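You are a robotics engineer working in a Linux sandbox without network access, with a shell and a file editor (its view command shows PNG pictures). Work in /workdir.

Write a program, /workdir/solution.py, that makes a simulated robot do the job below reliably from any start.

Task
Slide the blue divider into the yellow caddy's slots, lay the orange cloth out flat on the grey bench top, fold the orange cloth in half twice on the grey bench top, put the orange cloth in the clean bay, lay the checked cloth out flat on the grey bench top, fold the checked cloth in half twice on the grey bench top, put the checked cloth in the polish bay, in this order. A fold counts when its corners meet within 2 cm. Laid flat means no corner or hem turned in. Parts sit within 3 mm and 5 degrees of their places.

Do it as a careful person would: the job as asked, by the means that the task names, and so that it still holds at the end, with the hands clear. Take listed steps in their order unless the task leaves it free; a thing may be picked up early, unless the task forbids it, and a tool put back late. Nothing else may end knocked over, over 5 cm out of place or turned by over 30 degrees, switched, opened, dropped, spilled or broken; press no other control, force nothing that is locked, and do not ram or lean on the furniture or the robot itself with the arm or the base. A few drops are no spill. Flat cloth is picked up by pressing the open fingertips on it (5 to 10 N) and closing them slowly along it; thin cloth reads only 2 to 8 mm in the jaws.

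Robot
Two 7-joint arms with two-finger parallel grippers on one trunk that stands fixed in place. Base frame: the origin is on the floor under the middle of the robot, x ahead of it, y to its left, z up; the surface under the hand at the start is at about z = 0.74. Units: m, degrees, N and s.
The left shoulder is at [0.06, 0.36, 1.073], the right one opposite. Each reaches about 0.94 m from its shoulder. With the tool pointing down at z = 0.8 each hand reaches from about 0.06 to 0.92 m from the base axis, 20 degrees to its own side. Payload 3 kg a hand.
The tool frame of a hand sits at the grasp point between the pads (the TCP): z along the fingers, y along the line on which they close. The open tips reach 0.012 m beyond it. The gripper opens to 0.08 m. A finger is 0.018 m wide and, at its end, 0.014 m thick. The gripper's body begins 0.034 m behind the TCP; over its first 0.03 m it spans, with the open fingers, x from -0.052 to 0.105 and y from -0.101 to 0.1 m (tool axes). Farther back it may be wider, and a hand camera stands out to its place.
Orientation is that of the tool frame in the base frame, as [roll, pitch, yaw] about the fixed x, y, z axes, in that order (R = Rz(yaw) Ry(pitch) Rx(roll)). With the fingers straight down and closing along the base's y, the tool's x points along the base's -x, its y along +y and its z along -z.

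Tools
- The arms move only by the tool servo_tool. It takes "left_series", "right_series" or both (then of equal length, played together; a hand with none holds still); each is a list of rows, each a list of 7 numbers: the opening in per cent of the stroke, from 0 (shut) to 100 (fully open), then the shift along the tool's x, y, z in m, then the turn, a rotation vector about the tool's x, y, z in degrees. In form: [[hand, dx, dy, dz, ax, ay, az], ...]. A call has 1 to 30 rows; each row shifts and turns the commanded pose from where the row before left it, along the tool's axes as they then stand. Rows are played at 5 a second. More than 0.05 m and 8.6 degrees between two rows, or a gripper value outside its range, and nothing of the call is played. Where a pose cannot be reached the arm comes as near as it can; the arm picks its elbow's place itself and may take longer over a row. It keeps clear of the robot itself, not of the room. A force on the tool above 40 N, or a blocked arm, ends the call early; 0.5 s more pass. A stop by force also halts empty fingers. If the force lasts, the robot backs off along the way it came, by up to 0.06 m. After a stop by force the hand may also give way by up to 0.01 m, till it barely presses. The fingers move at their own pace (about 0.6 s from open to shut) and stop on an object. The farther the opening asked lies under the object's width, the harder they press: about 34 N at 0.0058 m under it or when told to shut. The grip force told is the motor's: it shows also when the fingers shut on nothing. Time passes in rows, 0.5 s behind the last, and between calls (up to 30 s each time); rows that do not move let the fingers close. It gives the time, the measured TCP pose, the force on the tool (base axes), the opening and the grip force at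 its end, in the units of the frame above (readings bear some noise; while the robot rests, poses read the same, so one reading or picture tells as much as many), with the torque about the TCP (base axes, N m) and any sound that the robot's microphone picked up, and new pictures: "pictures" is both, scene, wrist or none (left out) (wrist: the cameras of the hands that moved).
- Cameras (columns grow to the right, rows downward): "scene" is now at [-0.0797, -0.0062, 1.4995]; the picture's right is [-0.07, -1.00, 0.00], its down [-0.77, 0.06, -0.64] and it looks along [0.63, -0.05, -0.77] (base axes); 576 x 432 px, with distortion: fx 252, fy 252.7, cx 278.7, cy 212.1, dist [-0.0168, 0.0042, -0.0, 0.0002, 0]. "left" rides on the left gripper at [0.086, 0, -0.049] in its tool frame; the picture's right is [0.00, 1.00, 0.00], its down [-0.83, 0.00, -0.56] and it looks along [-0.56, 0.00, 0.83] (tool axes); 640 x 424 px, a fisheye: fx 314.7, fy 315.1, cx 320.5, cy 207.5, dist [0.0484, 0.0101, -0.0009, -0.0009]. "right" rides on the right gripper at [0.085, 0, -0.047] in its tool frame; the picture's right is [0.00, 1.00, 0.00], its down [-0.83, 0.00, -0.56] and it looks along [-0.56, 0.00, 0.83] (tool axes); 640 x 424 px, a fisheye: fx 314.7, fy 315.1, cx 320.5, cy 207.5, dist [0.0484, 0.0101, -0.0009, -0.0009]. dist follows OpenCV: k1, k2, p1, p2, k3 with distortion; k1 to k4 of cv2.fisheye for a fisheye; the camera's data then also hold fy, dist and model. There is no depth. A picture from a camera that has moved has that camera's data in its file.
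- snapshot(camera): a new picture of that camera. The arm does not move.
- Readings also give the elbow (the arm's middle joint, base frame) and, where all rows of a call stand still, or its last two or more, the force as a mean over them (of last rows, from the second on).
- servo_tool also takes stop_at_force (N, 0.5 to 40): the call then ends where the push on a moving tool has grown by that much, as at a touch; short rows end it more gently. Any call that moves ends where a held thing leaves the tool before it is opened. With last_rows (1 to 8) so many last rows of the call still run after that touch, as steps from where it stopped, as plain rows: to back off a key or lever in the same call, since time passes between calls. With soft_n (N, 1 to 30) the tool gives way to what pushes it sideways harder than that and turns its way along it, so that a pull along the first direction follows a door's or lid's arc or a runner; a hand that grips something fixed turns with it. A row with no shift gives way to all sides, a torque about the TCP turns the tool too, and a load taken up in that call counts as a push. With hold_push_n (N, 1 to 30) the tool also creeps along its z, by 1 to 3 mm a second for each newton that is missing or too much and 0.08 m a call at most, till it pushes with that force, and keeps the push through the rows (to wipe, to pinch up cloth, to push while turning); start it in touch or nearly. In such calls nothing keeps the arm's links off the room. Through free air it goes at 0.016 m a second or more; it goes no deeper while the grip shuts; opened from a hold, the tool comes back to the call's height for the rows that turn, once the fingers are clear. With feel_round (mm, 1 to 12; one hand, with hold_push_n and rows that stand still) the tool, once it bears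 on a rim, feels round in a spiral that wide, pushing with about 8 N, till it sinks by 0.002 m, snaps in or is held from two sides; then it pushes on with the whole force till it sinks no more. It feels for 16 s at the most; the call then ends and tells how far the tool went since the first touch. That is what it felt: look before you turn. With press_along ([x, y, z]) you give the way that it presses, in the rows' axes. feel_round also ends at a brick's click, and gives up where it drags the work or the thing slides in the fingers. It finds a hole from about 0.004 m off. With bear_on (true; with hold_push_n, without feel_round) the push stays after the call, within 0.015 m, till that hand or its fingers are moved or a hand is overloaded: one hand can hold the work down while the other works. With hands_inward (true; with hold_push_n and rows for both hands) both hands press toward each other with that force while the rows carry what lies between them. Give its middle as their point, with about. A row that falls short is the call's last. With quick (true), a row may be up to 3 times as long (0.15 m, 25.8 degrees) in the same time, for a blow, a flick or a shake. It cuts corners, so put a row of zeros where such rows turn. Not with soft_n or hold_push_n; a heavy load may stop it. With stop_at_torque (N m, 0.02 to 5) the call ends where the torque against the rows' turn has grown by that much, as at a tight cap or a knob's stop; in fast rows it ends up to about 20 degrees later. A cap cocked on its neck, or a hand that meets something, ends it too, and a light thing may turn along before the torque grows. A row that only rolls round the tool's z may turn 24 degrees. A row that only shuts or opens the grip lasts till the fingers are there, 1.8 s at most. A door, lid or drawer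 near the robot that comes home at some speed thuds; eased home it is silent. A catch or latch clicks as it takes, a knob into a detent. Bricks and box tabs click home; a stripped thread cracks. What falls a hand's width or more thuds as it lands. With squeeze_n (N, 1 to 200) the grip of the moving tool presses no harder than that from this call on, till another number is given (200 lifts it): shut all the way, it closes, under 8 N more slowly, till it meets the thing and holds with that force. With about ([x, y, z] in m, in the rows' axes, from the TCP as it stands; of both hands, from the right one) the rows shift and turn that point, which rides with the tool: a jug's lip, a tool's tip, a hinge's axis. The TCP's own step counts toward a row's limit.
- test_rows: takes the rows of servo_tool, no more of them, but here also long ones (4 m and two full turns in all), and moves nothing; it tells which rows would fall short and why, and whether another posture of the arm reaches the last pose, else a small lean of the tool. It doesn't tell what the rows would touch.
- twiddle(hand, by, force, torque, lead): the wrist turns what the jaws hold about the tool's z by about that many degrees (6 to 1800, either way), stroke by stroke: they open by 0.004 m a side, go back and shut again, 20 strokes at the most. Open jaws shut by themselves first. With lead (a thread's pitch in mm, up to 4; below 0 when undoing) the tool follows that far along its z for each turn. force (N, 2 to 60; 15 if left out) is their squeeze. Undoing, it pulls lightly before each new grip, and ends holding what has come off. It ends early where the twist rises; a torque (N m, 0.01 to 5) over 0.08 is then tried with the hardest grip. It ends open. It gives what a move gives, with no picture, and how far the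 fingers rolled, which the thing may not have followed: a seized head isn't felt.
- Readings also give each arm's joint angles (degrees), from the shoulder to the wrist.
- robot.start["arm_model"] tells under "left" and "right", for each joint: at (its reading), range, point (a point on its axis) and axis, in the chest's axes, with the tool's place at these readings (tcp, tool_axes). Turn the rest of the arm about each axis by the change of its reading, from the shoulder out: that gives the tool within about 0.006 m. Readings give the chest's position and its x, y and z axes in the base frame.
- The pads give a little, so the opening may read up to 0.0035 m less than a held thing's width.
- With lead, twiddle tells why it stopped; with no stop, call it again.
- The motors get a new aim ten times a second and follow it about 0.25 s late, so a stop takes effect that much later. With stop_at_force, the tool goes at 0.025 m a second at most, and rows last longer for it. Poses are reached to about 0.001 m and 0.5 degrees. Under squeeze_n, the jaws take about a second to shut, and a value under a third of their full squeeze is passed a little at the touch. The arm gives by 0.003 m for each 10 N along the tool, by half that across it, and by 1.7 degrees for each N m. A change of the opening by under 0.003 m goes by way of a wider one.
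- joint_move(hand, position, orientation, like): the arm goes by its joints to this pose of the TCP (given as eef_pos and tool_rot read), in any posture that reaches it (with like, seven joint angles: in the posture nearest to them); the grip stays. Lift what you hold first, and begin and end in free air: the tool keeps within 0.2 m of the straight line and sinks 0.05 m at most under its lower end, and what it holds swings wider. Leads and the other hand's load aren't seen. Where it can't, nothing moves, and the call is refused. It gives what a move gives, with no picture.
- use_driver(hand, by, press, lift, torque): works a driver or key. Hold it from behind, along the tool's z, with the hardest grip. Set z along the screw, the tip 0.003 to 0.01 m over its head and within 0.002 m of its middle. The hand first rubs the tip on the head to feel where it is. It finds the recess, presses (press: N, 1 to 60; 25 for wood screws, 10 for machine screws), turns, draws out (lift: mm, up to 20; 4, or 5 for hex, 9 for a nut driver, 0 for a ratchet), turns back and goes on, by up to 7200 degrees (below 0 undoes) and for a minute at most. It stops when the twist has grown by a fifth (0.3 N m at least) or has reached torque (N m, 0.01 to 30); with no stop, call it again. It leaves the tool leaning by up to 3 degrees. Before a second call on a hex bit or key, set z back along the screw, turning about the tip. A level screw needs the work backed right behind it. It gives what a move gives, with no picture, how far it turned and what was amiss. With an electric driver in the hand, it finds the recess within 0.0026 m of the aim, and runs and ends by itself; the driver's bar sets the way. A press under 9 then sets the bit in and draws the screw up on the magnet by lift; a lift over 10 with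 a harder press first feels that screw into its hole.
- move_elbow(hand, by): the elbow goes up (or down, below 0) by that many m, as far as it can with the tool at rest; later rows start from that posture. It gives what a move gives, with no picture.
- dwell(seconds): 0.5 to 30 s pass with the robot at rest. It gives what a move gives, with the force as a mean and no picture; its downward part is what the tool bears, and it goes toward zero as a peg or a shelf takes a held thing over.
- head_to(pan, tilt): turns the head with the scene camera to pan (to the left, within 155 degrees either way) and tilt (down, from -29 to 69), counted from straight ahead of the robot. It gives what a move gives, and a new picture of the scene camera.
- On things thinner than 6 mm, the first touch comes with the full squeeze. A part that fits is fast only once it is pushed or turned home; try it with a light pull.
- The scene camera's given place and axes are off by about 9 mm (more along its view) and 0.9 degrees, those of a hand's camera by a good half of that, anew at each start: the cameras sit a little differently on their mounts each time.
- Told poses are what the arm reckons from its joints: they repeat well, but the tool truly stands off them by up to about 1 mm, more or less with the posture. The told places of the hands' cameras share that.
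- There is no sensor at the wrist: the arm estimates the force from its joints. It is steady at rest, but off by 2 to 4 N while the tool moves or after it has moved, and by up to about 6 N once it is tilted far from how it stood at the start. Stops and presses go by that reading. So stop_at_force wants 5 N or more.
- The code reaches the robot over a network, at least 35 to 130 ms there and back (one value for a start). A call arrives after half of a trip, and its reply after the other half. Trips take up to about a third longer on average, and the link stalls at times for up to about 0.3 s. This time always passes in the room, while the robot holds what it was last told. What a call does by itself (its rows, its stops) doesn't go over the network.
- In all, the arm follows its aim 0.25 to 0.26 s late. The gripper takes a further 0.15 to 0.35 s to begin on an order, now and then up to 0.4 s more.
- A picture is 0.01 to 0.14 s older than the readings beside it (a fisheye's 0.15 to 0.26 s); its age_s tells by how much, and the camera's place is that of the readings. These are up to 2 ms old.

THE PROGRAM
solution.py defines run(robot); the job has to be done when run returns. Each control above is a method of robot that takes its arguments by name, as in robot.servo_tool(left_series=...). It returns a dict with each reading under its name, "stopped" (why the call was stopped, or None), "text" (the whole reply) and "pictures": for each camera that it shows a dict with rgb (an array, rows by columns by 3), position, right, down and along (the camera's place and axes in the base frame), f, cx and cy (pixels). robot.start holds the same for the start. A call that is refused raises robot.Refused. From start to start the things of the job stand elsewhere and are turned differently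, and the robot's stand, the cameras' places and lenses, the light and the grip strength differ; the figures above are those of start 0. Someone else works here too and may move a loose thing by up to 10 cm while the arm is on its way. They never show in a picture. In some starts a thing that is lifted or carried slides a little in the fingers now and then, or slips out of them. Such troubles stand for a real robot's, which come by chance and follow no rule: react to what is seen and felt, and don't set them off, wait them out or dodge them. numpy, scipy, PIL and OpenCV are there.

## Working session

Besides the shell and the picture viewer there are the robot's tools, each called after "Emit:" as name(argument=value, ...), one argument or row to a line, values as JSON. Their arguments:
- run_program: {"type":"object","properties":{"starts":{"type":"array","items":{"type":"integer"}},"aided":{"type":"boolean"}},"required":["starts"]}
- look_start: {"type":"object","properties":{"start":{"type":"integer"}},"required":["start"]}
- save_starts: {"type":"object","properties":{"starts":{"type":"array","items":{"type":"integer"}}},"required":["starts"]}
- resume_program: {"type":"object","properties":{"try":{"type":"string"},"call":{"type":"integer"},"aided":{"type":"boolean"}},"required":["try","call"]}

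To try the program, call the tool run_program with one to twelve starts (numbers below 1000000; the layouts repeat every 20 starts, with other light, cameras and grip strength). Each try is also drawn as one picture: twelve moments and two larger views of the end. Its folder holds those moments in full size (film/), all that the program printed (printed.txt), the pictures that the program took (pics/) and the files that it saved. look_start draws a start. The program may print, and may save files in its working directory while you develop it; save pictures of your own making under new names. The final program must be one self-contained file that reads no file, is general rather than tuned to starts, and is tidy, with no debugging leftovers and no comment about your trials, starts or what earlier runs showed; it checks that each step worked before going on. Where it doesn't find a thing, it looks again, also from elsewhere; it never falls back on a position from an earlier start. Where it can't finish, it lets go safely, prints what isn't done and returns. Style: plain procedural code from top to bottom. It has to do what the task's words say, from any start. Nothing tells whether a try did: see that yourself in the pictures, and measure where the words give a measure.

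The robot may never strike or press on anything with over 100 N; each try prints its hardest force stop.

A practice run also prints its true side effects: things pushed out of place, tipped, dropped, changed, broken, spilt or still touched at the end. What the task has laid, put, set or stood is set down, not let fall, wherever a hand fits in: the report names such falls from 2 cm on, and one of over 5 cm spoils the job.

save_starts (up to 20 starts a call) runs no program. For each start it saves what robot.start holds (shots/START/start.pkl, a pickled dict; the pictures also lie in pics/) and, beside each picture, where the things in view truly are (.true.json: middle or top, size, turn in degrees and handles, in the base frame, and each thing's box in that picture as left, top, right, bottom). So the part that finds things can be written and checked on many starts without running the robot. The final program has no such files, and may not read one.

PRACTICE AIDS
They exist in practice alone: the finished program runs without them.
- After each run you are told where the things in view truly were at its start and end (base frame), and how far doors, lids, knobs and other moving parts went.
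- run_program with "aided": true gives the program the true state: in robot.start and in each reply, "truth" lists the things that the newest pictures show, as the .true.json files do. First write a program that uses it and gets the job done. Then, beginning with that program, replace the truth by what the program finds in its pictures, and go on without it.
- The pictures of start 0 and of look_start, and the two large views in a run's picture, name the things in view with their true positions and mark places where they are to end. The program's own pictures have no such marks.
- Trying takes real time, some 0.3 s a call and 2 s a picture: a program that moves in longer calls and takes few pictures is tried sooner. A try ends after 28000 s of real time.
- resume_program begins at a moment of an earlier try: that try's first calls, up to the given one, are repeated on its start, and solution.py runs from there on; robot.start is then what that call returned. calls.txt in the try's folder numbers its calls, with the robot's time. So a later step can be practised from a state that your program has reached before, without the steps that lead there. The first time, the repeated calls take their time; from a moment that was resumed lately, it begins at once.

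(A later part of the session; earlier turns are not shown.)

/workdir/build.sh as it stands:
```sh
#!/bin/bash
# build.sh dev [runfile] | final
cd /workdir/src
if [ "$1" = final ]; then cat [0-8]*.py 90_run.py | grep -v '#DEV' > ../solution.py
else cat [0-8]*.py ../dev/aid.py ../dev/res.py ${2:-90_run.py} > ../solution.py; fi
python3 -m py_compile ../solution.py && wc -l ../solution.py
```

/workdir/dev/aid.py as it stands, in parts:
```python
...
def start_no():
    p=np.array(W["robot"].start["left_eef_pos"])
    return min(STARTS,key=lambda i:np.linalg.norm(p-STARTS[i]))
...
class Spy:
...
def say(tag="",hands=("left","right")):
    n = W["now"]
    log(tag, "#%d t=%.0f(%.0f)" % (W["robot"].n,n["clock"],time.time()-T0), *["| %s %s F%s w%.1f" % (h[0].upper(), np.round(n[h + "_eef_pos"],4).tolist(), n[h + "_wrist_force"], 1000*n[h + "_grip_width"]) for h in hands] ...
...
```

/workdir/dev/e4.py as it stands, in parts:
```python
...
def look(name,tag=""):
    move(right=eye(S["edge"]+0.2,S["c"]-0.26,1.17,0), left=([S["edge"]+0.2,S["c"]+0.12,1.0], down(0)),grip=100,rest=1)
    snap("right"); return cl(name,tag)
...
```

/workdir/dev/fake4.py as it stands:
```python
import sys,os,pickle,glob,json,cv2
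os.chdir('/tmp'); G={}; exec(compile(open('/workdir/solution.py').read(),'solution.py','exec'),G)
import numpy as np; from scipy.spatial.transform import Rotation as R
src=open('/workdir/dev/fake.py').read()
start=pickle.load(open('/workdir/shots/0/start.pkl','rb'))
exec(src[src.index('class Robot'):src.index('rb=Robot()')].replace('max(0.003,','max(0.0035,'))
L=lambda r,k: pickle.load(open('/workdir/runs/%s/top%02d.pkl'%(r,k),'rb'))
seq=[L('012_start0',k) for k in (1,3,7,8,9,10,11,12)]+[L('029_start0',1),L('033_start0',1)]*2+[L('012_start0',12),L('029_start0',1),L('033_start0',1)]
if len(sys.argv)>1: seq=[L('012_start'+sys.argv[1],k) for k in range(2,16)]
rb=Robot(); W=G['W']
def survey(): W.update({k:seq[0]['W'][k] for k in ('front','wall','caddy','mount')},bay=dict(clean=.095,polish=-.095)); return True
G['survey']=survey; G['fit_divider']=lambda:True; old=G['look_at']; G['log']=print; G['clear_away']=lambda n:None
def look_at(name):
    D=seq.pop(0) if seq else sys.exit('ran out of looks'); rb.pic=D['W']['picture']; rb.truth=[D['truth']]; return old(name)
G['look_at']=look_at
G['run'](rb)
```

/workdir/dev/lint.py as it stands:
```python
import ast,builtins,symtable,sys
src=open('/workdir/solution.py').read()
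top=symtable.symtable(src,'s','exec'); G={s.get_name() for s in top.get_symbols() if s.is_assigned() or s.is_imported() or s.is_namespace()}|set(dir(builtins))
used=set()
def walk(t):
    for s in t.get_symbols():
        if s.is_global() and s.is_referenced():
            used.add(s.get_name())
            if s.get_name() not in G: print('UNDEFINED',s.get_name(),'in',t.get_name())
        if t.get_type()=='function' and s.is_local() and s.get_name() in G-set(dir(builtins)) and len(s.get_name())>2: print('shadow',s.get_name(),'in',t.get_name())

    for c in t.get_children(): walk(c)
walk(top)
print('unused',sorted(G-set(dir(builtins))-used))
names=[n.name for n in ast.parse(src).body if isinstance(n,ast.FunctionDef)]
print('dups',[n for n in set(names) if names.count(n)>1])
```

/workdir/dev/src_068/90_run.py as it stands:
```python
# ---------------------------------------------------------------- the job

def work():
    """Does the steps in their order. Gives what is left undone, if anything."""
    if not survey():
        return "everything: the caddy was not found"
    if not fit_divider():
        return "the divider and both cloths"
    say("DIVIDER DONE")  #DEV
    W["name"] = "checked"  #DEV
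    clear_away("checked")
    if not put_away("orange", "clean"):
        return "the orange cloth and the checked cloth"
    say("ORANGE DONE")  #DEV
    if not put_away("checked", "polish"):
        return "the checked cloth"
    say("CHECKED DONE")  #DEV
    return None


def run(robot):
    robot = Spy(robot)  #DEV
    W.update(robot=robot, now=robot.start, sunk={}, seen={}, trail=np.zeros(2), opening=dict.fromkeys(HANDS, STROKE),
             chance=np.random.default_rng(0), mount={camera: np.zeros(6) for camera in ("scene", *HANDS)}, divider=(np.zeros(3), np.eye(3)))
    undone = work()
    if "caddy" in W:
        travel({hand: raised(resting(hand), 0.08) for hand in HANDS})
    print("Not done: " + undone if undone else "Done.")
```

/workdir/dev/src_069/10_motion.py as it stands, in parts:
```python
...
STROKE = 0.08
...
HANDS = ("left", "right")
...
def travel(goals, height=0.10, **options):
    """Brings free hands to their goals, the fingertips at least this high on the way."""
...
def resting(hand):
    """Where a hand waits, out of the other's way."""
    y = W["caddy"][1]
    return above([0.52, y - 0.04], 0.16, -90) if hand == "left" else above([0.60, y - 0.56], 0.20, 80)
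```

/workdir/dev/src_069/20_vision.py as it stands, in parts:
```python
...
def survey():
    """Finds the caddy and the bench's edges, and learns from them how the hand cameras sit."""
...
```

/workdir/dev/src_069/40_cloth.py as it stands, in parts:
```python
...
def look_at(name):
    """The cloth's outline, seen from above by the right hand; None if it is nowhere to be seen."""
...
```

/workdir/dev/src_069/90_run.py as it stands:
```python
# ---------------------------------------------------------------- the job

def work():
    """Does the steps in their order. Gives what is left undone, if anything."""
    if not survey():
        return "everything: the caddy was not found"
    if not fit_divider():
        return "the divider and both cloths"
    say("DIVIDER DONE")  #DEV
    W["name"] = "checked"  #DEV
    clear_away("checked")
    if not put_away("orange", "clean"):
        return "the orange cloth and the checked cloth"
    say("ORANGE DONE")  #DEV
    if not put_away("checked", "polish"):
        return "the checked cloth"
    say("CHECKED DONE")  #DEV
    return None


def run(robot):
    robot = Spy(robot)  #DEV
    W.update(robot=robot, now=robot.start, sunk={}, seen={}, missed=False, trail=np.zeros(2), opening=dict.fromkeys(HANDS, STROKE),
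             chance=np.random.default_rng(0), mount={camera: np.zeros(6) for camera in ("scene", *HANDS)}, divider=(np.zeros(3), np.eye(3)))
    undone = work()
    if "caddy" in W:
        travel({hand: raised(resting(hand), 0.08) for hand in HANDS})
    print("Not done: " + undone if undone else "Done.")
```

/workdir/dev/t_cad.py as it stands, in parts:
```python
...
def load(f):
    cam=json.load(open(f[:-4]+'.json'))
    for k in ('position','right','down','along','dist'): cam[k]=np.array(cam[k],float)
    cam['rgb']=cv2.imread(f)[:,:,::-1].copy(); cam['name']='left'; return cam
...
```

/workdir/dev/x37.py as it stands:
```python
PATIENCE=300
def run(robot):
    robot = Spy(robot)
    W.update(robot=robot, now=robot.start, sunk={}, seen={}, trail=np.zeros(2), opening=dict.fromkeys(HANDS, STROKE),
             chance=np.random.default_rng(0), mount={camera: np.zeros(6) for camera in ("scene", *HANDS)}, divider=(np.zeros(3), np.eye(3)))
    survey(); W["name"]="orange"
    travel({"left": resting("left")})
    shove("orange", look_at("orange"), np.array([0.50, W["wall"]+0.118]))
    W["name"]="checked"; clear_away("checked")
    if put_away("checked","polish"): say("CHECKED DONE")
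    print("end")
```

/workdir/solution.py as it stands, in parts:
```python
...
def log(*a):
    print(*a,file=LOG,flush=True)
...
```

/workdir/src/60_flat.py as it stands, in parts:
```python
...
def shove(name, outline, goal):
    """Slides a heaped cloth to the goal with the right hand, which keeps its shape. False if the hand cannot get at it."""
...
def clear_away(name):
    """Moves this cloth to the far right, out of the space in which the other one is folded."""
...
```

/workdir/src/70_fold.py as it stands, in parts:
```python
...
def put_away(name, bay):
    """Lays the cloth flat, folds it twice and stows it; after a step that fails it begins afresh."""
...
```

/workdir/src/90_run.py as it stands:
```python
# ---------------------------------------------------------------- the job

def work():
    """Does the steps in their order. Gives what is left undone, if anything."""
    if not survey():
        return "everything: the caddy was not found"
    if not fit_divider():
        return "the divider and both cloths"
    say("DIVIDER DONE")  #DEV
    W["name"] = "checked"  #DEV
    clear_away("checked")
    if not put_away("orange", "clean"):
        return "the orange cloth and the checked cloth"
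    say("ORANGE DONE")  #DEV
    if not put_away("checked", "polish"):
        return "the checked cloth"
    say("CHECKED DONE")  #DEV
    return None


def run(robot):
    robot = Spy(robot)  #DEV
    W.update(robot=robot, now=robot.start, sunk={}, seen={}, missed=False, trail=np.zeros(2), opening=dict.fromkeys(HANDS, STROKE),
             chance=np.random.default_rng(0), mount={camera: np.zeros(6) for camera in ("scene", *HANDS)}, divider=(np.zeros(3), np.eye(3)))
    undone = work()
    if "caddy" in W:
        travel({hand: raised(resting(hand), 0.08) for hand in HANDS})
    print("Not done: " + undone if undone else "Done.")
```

```bash
cd /workdir && cat > dev/t_deep.py <<'EOF'
# which picks become deep with the new tip_holds
import sys,re,glob,pickle,os,numpy as np
os.chdir('/tmp'); G={}; exec(open('/workdir/solution.py').read(),G)
W=G['W']
for run in sys.argv[1].split(','):
  for f in sorted(glob.glob('/workdir/runs/%s_start*/log.txt'%run)):
    L=open(f).read().split('\n'); look=0; out=[]
    for i,l in enumerate(L):
        if l.startswith('look'): look=int(re.match(r'look(\d+)',l).group(1))
        if l.startswith('pair'):
            v=[float(x) for x in re.findall(r'-?\d+\.\d*',l)[:4]]
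            d=pickle.load(open(os.path.dirname(f)+'/top%02d.pkl'%look,'rb')); W.update(d['W']); W['missed']=False
            o=d['outline']; a,b=np.array(v[:2]),np.array(v[2:])
            heading=G['bearing'](b-a)
            pads=np.array([[w*G['FINGER'],s*G['PINCH']] for s in (-.5,.5) for w in (-.5,.5)])@G['spin'](heading)[:2,:2].T
            t=[G['depth_in'](o,G['spot_near'](o,p)+pads).reshape(2,2).max(1).min()*1000 for p in (a,b)]
            out.append('%s%d:%.0f/%.0f%s'%(d['name'][0],look,*t,'' if G['tip_holds'](o,a,b) else 'X'))
    print(f.split('/')[-2],' '.join(out[:9]))
EOF
./build.sh dev && python3 dev/t_deep.py 069,067 && python3 dev/t_line.py 069 | cut -c1-420
```

```text
1545 ../solution.py
069_start148 o3:8/5 c12:-4/6 c13:-2/-5
069_start149 o3:8/5 c10:2/1
069_start150 o4:-2/-6 o5:-5/-4 c11:1/4 c22:2/-2 c23:9/7 c24:-4/12 c25:3/15 c27:-7/5 c29:6/-2
069_start151 o3:7/5 c11:0/2 c13:-2/-1
069_start152 o3:8/5 c12:1/2 c13:4/1 c14:-5/-5 c17:-6/-5 c19:-6/-2 c21:-5/3
069_start153 o3:7/7 c10:3/2 c11:-5/-2
069_start154 o3:8/6 c14:-5/-6
069_start155 o3:9/7 o10:2/3 o11:3/6 o12:1/-5 o14:-2/2 c23:-5/2 c25:0/4
069_start156 o3:10/6 c18:4/0 c19:0/-2 c20:-4/-6
069_start157 o3:8/6 o4:-4/-4 c12:2/0 c13:-0/-2 c14:1/-3 c15:-4/-4 c21:2/-1 c23:-4/-2 c30:5/7
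069_start158 o3:9/8 c10:-3/6 c11:-4/-4 c27:-4/-2 c28:-5/-0 c31:-1/-3
069_start159 o3:9/7 c10:-5/-3 c11:-5/3 c13:6/2 c14:-6/-2
067_start136 o3:-1976/-967X o4:-4834/-646X o10:-3599/-656X c17:-1778/-798X
067_start137 o3:-1818/-964X o12:-3626/-613X o19:-4537/-704X o23:-5138/-866X o34:-1755/-784X o35:-1025/-869X o38:-1844/-882X o39:-4716/-677X o43:-3558/-732X
067_start138 o3:-1436/-896X o14:-5751/-761X o21:-1641/-768X c31:-1433/-758X c32:-3422/-841X c33:-1670/-739X
067_start139 o3:-1754/-965X o4:-4831/-558X c16:-1874/-800X c17:-3502/-819X c19:-4135/-850X c20:-2931/-799X c30:-2011/-722X c32:-592/-780X c34:-2551/-828X
067_start140 o3:-1442/-826X c12:-1455/-732X c13:-1797/-964X c15:-4828/-610X
067_start141 o3:-1287/-967X c13:-1684/-729X c14:-3190/-774X c24:-1347/-682X c25:-5211/-761X c32:-1275/-793X c33:-913/-932X c34:-2415/-922X c35:-1945/-886X
067_start142 o3:-1683/-964X o4:-4751/-580X o13:-488/-810X o14:-2756/-792X o15:-4720/-688X o22:-775/-639X o23:-780/-926X o24:-2271/-922X o25:-1183/-850X
067_start143 o3:-1266/-967X o13:-640/-632X o14:-2760/-895X c22:-1260/-687X c24:-3869/-685X c34:-1906/-889X c35:-689/-825X c36:-807/-810X c37:-1231/-829X
067_start144 o3:-1548/-966X c12:-2894/-897X c14:-3088/-802X
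067_start145 o3:-1652/-895X c10:-2225/-787X c12:-2736/-837X c16:-4039/-787X c29:-569/-718X c31:-938/-775X c32:-2372/-775X c33:-4719/-813X
067_start146 o3:-1984/-897X o9:-5106/-803X o12:-5237/-772X o19:-5456/-785X o31:-1067/-727X o32:-4947/-690X o39:-1513/-687X o40:-3889/-540X c58:-2020/-764X
067_start147 o3:-1308/-964X c12:-2998/-892X c13:-3264/-919X c14:-3198/-916X c15:-3446/-918X c16:-3724/-922X c17:-5103/-926X c19:-1119/-855X c20:-2029/-980X
148  ##DIVIDER 59##V 3:.28P^[2.8/2] 4:.82^[2/2]H2 5:.77S 6:.97[3.1/2]H0 7:.67S 8:.99 <F1[2/2] 9:ok5> <F2[3.6]d[4.2] 10:ok8>[3.4][4.2] STOWED9 ##ORANGE 349## 11:.28V 12:.31P[2/3.9] 13:.47P[2/3.4] 14:.73[2/2]H2 15:.79S 16:.98 <F1[2/2] 17:ok4> <F2[3.4]d[4.5] 18:ok10>[3.4][3.9] STOWED13 ##CHECKED 605## t=605 

149  ##DIVIDER 58##V 3:.28P^[3.0/3.5] 4:.78[2/2]H2 5:.79S 6:.97 <F1[2/2] 7:ok5> <F2~[7]d[3.8] 8:ok11>[5.4][4.3] STOWED12 ##ORANGE 285## 9:.28V 10:.29P[5.1/2] 11:.90[3.5/3.5]H2 12:.81S 13:.98 <F1[2/2] 14:ok4> <F2[8]R 15:ok4>[8]R 16:BAD4> U.47[5.4/5.1]~~~~~~~ t=703 

150  ##DIVIDER 60##V 3:.29D*[2] 4:.40P[2.6/2] 5:.56P[10/2]H9 6:.73S 7:.97 <F1[2/2] 8:ok5> <F2[3.7]d[4.0] 9:ok10>[3.2][3.9] STOWED9 ##ORANGE 314## 10:.28V 11:.36P[2/2] 12:.90[2.9/2]H0 13:.66S*~ 14:.69S*~ 15:.70S*~ 16:.71S*~ 17:.77S 18:.99 <F1[2/2] 19:ok13> <F2~[3.4]d[3.5] 20:BAD13> U.26[2/5.0] 22:.21P~[0/0] 23:.21P[8/11] 24:.15P[10/10] 25:.22P^[4.4/4.3] 26:.22D[2] 27:.34P[2.7/2] 28:.63 29:.61P[2/2] 30:.74[10/2]H2 31:.

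151  ##DIVIDER 160##V 3:.28P[2.9/2] 4:.72[4.8/2]H2 5:.71S 6:.97 <F1[2/2] 7:ok5> <F2[10]R 8:ok5>[6]d[4.0] 9:ok17>[6][3.8] STOWED10 ##ORANGE 408## 10:.30V 11:.32P[3.8/2] 12:.55 13:.56P^^[2/3.2]H9 14:.79S 15:.94[2/2]H0 16:.71S 17:.98 18:.96[5.3/2]H0 19:.73S 20:.98^[2/2]H0 21:.69S 22:.99 <F1[2/2] 23:ok21> <F2[6]d[4.4] 24:ok28>[4.6][4.2] STOWED26 ##CHECKED 802## t=802 

152  ##DIVIDER 58##V 3:.29P[2.6/2] 4:.73^[2/2.6]H2 5:.73S 6:.98[2.9/10]H0 7:.72S 8:.99 <F1[2/2] 9:ok3> <F2^[3.3]d[4.2] 10:ok14>[3.1][3.7] STOWED11 ##ORANGE 363## 11:.30V 12:.31P[3.7/0] 13:.31P[3.5/2] 14:.53P^[2.6/2] 15:.62 16:.62[2/11]H0 17:.44P***[2.9/2] 18:.43 19:.41P*[2.9/2.6] 20:.51 21:.52P[2/8] 22:.90[2/3.3]H0 23:.67S*~ 24:.75S 25:.98 <F1[2/2] 26:ok25> <F2[3.5]d[4.2] 27:ok31>[2.9][4.0] STOWED14 ##CHECKED 842## t

153  ##DIVIDER 60##V 3:.28P[2/2] 4:.76[2/2]H2 5:.78S 6:.97 <F1[2/2] 7:ok5> <F2[3.4]d[4.0] 8:ok14>[3.7][3.4] STOWED14 ##ORANGE 285## 9:.30V 10:.31P[2/2] 11:.72P[2/2] 12:.94[2/2]H0 13:.66S 14:.98 <F1[2/2] 15:ok4> <F2[3.7]d[4.0] 16:ok9>[3.7][3.4] STOWED12 ##CHECKED 533## t=533 

154  ##DIVIDER 85##V 3:.29P[2/2] 4:.75 5:.76 6:.76 7:.78[3.4/2.7]H0 8:.68S*~ 9:.70S 10:.99 <F1[2/2] 11:ok5> <F2[4.1]d[4.8] 12:ok14>[3.7][4.4] STOWED11 ##ORANGE 364## 13:.28V 14:.36P[3.7/3.1] 15:.64^[11/3.4]H0~~ 18:.03 20:.03~~~~ t=668 

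155  ##DIVIDER 58##V 3:.28P~[8/2] 4:.80[2/2]H2 5:.79S 6:.98 <F1[2/2] 7:ok7> <F2[3.5]d[10] 8:BAD94> U.30[4.0/3.0] 10:.19P[4.0/3.2] 11:.23P^[6/9] 12:.30P[4.5/2] 13:.52 14:.54P[2/3.0] 15:.93[10/10]H0 16:.73S 17:.98[2/2]H0 18:.67S 19:.99 <F1[2/2] 20:ok14> <F2[3.2]d[3.7] 21:ok19>[3.0][3.5] STOWED17 ##ORANGE 618## 22:.28V 23:.30P[4.0/3.7] 24:.44 25:.44P[2/3.0] 26:.76[2/2]H2 27:.75S 28:.97 <F1[2/2] 29:ok12> <F2[3.2]d[4.3] 3

156  ##DIVIDER 60##V 3:.29P[3.2/2] 4:.71^[2/3.6]H2 5:.67S 6:.87 7:.86[10/0]H2 8:.83^[2/2]H2 9:.67S 10:.99^[2/2]H0 11:.70S 12:1.00[2/2]H0 13:.69S 14:1.00 <F1[2/2] 15:ok14> <F2[3.2]d[3.6] 16:ok17>[3.2][3.6] STOWED24 ##ORANGE 511## 17:.29V 18:.32P[2/0] 19:.32P[3.6/2] 20:.56P[4.0/2] 21:.65 22:.64[2/7]H0~~~~~~ t=862 

157  ##DIVIDER 57##V 3:.28P[3.2/2] 4:.70P[2.8/10]H9 5:.73S 6:.95[2/9]H0 7:.73S 8:.98 <F1[2.8/2.8] 9:ok3> <F2[5.2]d[4.0] 10:ok10>[3.6][4.0] STOWED8 ##ORANGE 355## 11:.28V 12:.29P[4.0/0] 13:.30P[4.8/0] 14:.30P^[4.6/3.6] 15:.58P^[2/2]H9 16:.76S 17:.97 <F1[2/2] 18:ok18> <F2[3.6]d[8] 19:BAD99> U.30[4.8/3.0] 21:.22P^[2.8/3.6] 22:.61 23:.64P[2/2.8]H9 24:.76S 25:.97 <F1[2/2] 26:ok6> <F2[4.0]d[4.4] 27:ok18>[3.6][0][0] 28:BAD1

158  ##DIVIDER 61##V 3:.30P~[2.6/2] 4:.85[2.6/2.7]H2 5:.73S 6:.97 <F1[2/2] 7:ok4> <F2[3.5]d[4.0] 8:ok16>[3.9][3.9] STOWED10 ##ORANGE 294## 9:.30V 10:.32P^[2/2.7] 11:.53P[2/3.9] 12:.96[2/3.6]H0 13:.68S 14:.98[3.1/2.7]H0 15:.71S 16:.98 17:.97[2.9/2]H0 18:.71S 19:.99[2/2]H0 20:.70S 21:.99[2/2]H0 22:.73S 23:.99 <F1[2/2] 24:ok14> <F2[3.9]d[4.3] 25:BAD25> U.27[11/11] 27:.47P[2/3.5] 28:.52P[2/10] 29:.68 30:.68 31:.67P[3.3/2

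159  ##DIVIDER 106##V 3:.28P~[3.2/2] 4:.79[2/2]H2 5:.79S 6:.98 <F1[2/2] 7:ok4> <F2[6]d[4.0] 8:ok9>[6][4.7] STOWED12 ##ORANGE 327## 9:.29V 10:.32P[2/7]^~! 11:.22P[4.3/3.8]^! 12:.19V 13:.21P[5.2/5.2] 14:.63P[2/7] 15:.79 16:.77[9/4.9]H2 17:.51S 18:.97 19:.97[6/2]H0 20:.65S 21:.98[5.2/2]H0 22:.64S 23:.98[5.0/2]H0 24:.64S 25:.98[2/2]H0 26:.64S 27:.98*[2/2]H2 28:.78S 29:.98[2/2]H0 30:.65S 31:.99[6/4.9]H0 32:.64S 33:.98[2/2
```

```bash
cd /workdir && python3 dev/fake4.py 2>&1 | cut -c1-130 | tail -30; python3 dev/lint.py
```

```text
look14 #158 t=351(4) elb 0.20 [7, 6, 5, 122, -1, 52, 12]
    seen ora [[324, -162, 743], [548, -5, 745], [550, -7, 741], [322, -163, 741]] open 0.52 top 0.749 sides [274, 5, 276, 3]
FOLDED True blunt 8 stray 3 quad [132. 274. 136. 279.] PAIRS [  3.   5. 274. 274. 276. 276.]
FOLD_SECOND orange True
touch #160 t=356(4) | L [0.4496, -0.1045, 0.7549] F[0.0, 0.0, 0.0] w43.6 | R [0.5077, -0.186, 0.7549] F[0.0, 0.0, 0.0] w43.6 elb 0
pinch #162 t=360(4) | R [0.5077, -0.186, 0.7499] F[0.0, 0.0, 0.0] w3.5 elb 0.20 [7, 6, 5, 122, -1, 52, 12]
    gathered ora [[324, -162, 743], [548, -5, 745], [550, -7, 741], [322, -163, 741]] open 0.52 top 0.749 sides [274, 5, 276, 3]
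dragged #164 t=362(4) | L [0.467, -0.1289, 0.7589] F[0.0, 0.0, 0.0] w43.6 | R [0.5252, -0.2104, 0.7799] F[0.0, 0.0, 0.0] w3.5 elb 
    dragged ora [[324, -162, 743], [548, -5, 745], [550, -7, 741], [322, -163, 741]] open 0.52 top 0.749 sides [274, 5, 276, 3]
pinch #166 t=364(4) | L [0.467, -0.1289, 0.7589] F[0.0, 0.0, 0.0] w3.5 elb 0.20 [7, 6, 5, 122, -1, 52, 12]
    closed ora [[324, -162, 743], [548, -5, 745], [550, -7, 741], [322, -163, 741]] open 0.52 top 0.749 sides [274, 5, 276, 3]
hoisted #168 t=366(4) | L [0.467, -0.1289, 0.8919] F[0.0, 0.0, 0.0] w3.5 | R [0.5252, -0.2104, 0.8919] F[0.0, 0.0, 0.0] w3.5 elb 0
    hang ora [[324, -162, 743], [548, -5, 745], [550, -7, 741], [322, -163, 741]] open 0.52 top 0.749 sides [274, 5, 276, 3]
out #170 t=369(4) | L [0.2104, -0.0052, 0.8081] F[0.0, 0.0, 0.0] w3.5 | R [0.2104, -0.1052, 0.8081] F[0.0, 0.0, 0.0] w3.5 elb 0.20
laid #171 t=372(4) | L [0.53, -0.0052, 0.7819] F[0.0, 0.0, 0.0] w3.5 | R [0.53, -0.1052, 0.7819] F[0.0, 0.0, 0.0] w3.5 elb 0.20 [7
look15 #175 t=378(4) elb 0.20 [7, 6, 5, 122, -1, 52, 12]
    seen ora [[335, 14, 746], [340, 12, 741], [336, 9, 743], [331, 13, 745]] open 0.26 top 0.755 sides [7, 5, 7, 4]
FOLDED True blunt 4 stray 2 quad [135. 139. 139. 137.] PAIRS [ 4.  5.  6.  7.  7. 10.]
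NO CADDY
touch #179 t=385(4) | R [0.4645, -0.1103, 0.753] F[0.0, 0.0, 0.0] w44.0 elb 0.20 [7, 6, 5, 122, -1, 52, 12]
pinch #180 t=388(4) | R [0.4483, -0.0953, 0.75] F[0.0, 0.0, 0.0] w3.5 elb 0.20 [7, 6, 5, 122, -1, 52, 12]
pinch #184 t=398(4) | L [0.4178, -0.0031, 0.809] F[0.0, 0.0, 0.0] w3.5 elb 0.20 [7, 6, 5, 122, -1, 52, 12]
    edge ora [[335, 14, 746], [340, 12, 741], [336, 9, 743], [331, 13, 745]] open 0.26 top 0.755 sides [7, 5, 7, 4]
over bay #189 t=408(4) | L [0.5746, 0.0899, 0.8846] F[0.0, 0.0, 0.0] w3.5 elb 0.20 [7, 6, 5, 122, -1, 52, 12]
    hang ora [[335, 14, 746], [340, 12, 741], [336, 9, 743], [331, 13, 745]] open 0.26 top 0.755 sides [7, 5, 7, 4]
in bay #191 t=413(4) | L [0.5744, 0.2909, 0.7686] F[0.0, 0.0, 0.0] w3.5 elb 0.20 [7, 6, 5, 122, -1, 52, 12]
NO CADDY
    stowed ora [[335, 14, 746], [340, 12, 741], [336, 9, 743], [331, 13, 745]] open 0.26 top 0.755 sides [7, 5, 7, 4]
STOWED [133. 133.] out [239. 368.] area 0.90 PAIRS [ 4.  5.  6.  7.  7. 10.]
ran out of looks
UNDEFINED OVER in resume
unused ['resume', 'run', 'start_no']
dups []
```

```bash
cd /workdir && for f in runs/069_start*/log.txt; do echo $f $(grep -o 't=[0-9]*([0-9]*)' $f | awk 'NR%60==0' | tr '\n' ' ') $(grep -o 't=[0-9]*([0-9]*)' $f | tail -1); done; nproc
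python3 - <<'EOF'
s='''PATIENCE=470
def run(robot):
    robot = Spy(robot)
    W.update(robot=robot, now=robot.start, sunk={}, seen={}, missed=False, trail=np.zeros(2), opening=dict.fromkeys(HANDS, STROKE),
             chance=np.random.default_rng(0), mount={camera: np.zeros(6) for camera in ("scene", *HANDS)}, divider=(np.zeros(3), np.eye(3)))
    if start_no() in (13, 17, 1): W["force_restore"]=1
    survey(); W["name"]="orange"
    travel({"left": resting("left")})
    shove("orange", look_at("orange"), np.array([0.50, W["wall"]+0.118]))
    W["name"]="checked"; clear_away("checked")
    if put_away("checked","polish"): say("CHECKED DONE")
    print("end")
'''
open('/workdir/dev/x37.py','w').write(s)
EOF
./build.sh dev ../dev/x37.py; python3 dev/t_line.py 068 | cut -c1-300
```

```text
runs/069_start148/log.txt t=398(1136) t=605(1774)
runs/069_start149/log.txt t=390(1060) t=703(1736)
runs/069_start150/log.txt t=399(1164) t=709(2264) t=1055(3116) t=1400(4588)
runs/069_start151/log.txt t=439(1122) t=786(2159) t=802(2208)
runs/069_start152/log.txt t=413(1161) t=756(2243) t=842(2575)
runs/069_start153/log.txt t=385(995) t=533(1525)
runs/069_start154/log.txt t=384(1007) t=668(1990)
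runs/069_start155/log.txt t=356(1020) t=687(2068) t=882(2634)
runs/069_start156/log.txt t=428(1003) t=862(2165)
runs/069_start157/log.txt t=406(1132) t=727(2170) t=1076(3229) t=1403(4388) t=1501(4939)
runs/069_start158/log.txt t=394(1151) t=765(2251) t=1081(3218)
runs/069_start159/log.txt t=407(1149) t=791(2285) t=1171(3189) t=1415(3798)
2
1529 ../solution.py
200 VV 4:.30V 5:.31P[3.3/7] 6:.67P[2.6/2.6] 7:.93[2/2]H0 8:.69S 9:.97 <F1[2/2] 10:ok3> <F2[7]d[4.4] 11:ok8>[5.2][4.4] STOWED12 ##CHECKED 313## t=313 

201 VV 4:.30V 5:.30P[4.4/0] 6:.31P[9/2] 7:.62P[3.1/2] 8:.68 9:.70P[2.9/2.6] 10:.74[2/6]H2 11:.75S 12:.96 <F1[2/2] 13:ok7> <F2[3.4]d[4.2] 14:ok17>[5.2][4.2] STOWED12 ##CHECKED 372## t=372 

202 VV 4:.31V 5:.38P[2/4.3] 6:.90*^[2/2]H2 7:.82S 8:.97 <F1[2/2] 9:ok4> <F2[6]d[3.9] 10:ok9>[2.9][3.9] STOWED13 ##CHECKED 275## t=275 

203 VV 4:.30V 5:.31P[2/3.6] 6:.49P[2/3.3] 7:.97 8:.98[2/2]H0 9:.70S 10:.98 <F1[2/2] 11:ok5> <F2[3.3]d[3.9] 12:ok12>[2.7][3.9] STOWED13 ##CHECKED 325## t=325 

204 VV 4:.30V 5:.32P[4.0/6] 6:.53P[4.0/2] 7:.63P[2.6/2] 8:.70P[3.6/2] 9:.70P[2/2] 10:.80 11:.79[3.4/2]H2 12:.85S t=312 

205 VV 4:.30V 5:.31P[2/5.0] 6:.58P[2/2]H9 7:.83S 8:.98 <F1[2/2] 9:ok4> <F2[3.2]d[4.0] 10:ok9>[3.6][4.0] STOWED14 ##CHECKED 273## t=273 

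206 VV 4:.29V 5:.31P[2.7/2] 6:.60P[3.4/3.0] 7:.75 8:.75[3.8/2]H0 9:.40P****[18/10]! 10:.81P***[2.7/2] 11:.92^[2/11]H0 t=299 

207 VV 4:.29V 5:.31P[3.9/2] 6:.53P[4.4/2] 7:.62P^[2.8/2] 8:.69P[3.0/2] 9:.61 10:.62P[11/3.0]H9 11:.73S 12:.95[2/2]H0 t=322 

208 VV 4:.29V 5:.31P[2/0] 6:.32P[2/0] 7:.33 8:.35P[0/3.2] 9:.36P[2.7/2.9] 10:.69P[2/2]H9 11:.79S 12:.95^[10/2]H0 13:.76S t=300 

209 VV 4:.29V 5:.31P[2.9/3.8] 6:.51 7:.55P[2.7/2] 8:.86 9:.83^[2/2]H2 10:.62S 11:.98 <F1^[2/2] 12:ok4> <F2[3.4]d[10] 13:BAD97> U.30D[2] t=302 

210 VV 4:.28V 5:.38P[2/2] 6:.82 7:.84[2/10]H0 8:.55S*~ 9:.58S*~ 10:.65S*~ 11:.78S 12:.89~ 13:.89^[2/2]H0 14:.67S*~ t=307 

211 VV 4:.29V 5:.31P^[3.0/2] 6:.55P[4.8/2] 7:.62 8:.62P[2/3.0]H9 9:.75S 10:.96[2/2]H0 11:.63S 12:.65P[2.7/2]H9 13:.62S 14:.98 <F1[2/2] 15:ok3> <F2[3.0]d[4.2] 16:ok11>[2.7][3.9] STOWED13 ##CHECKED 419## t=419 
```

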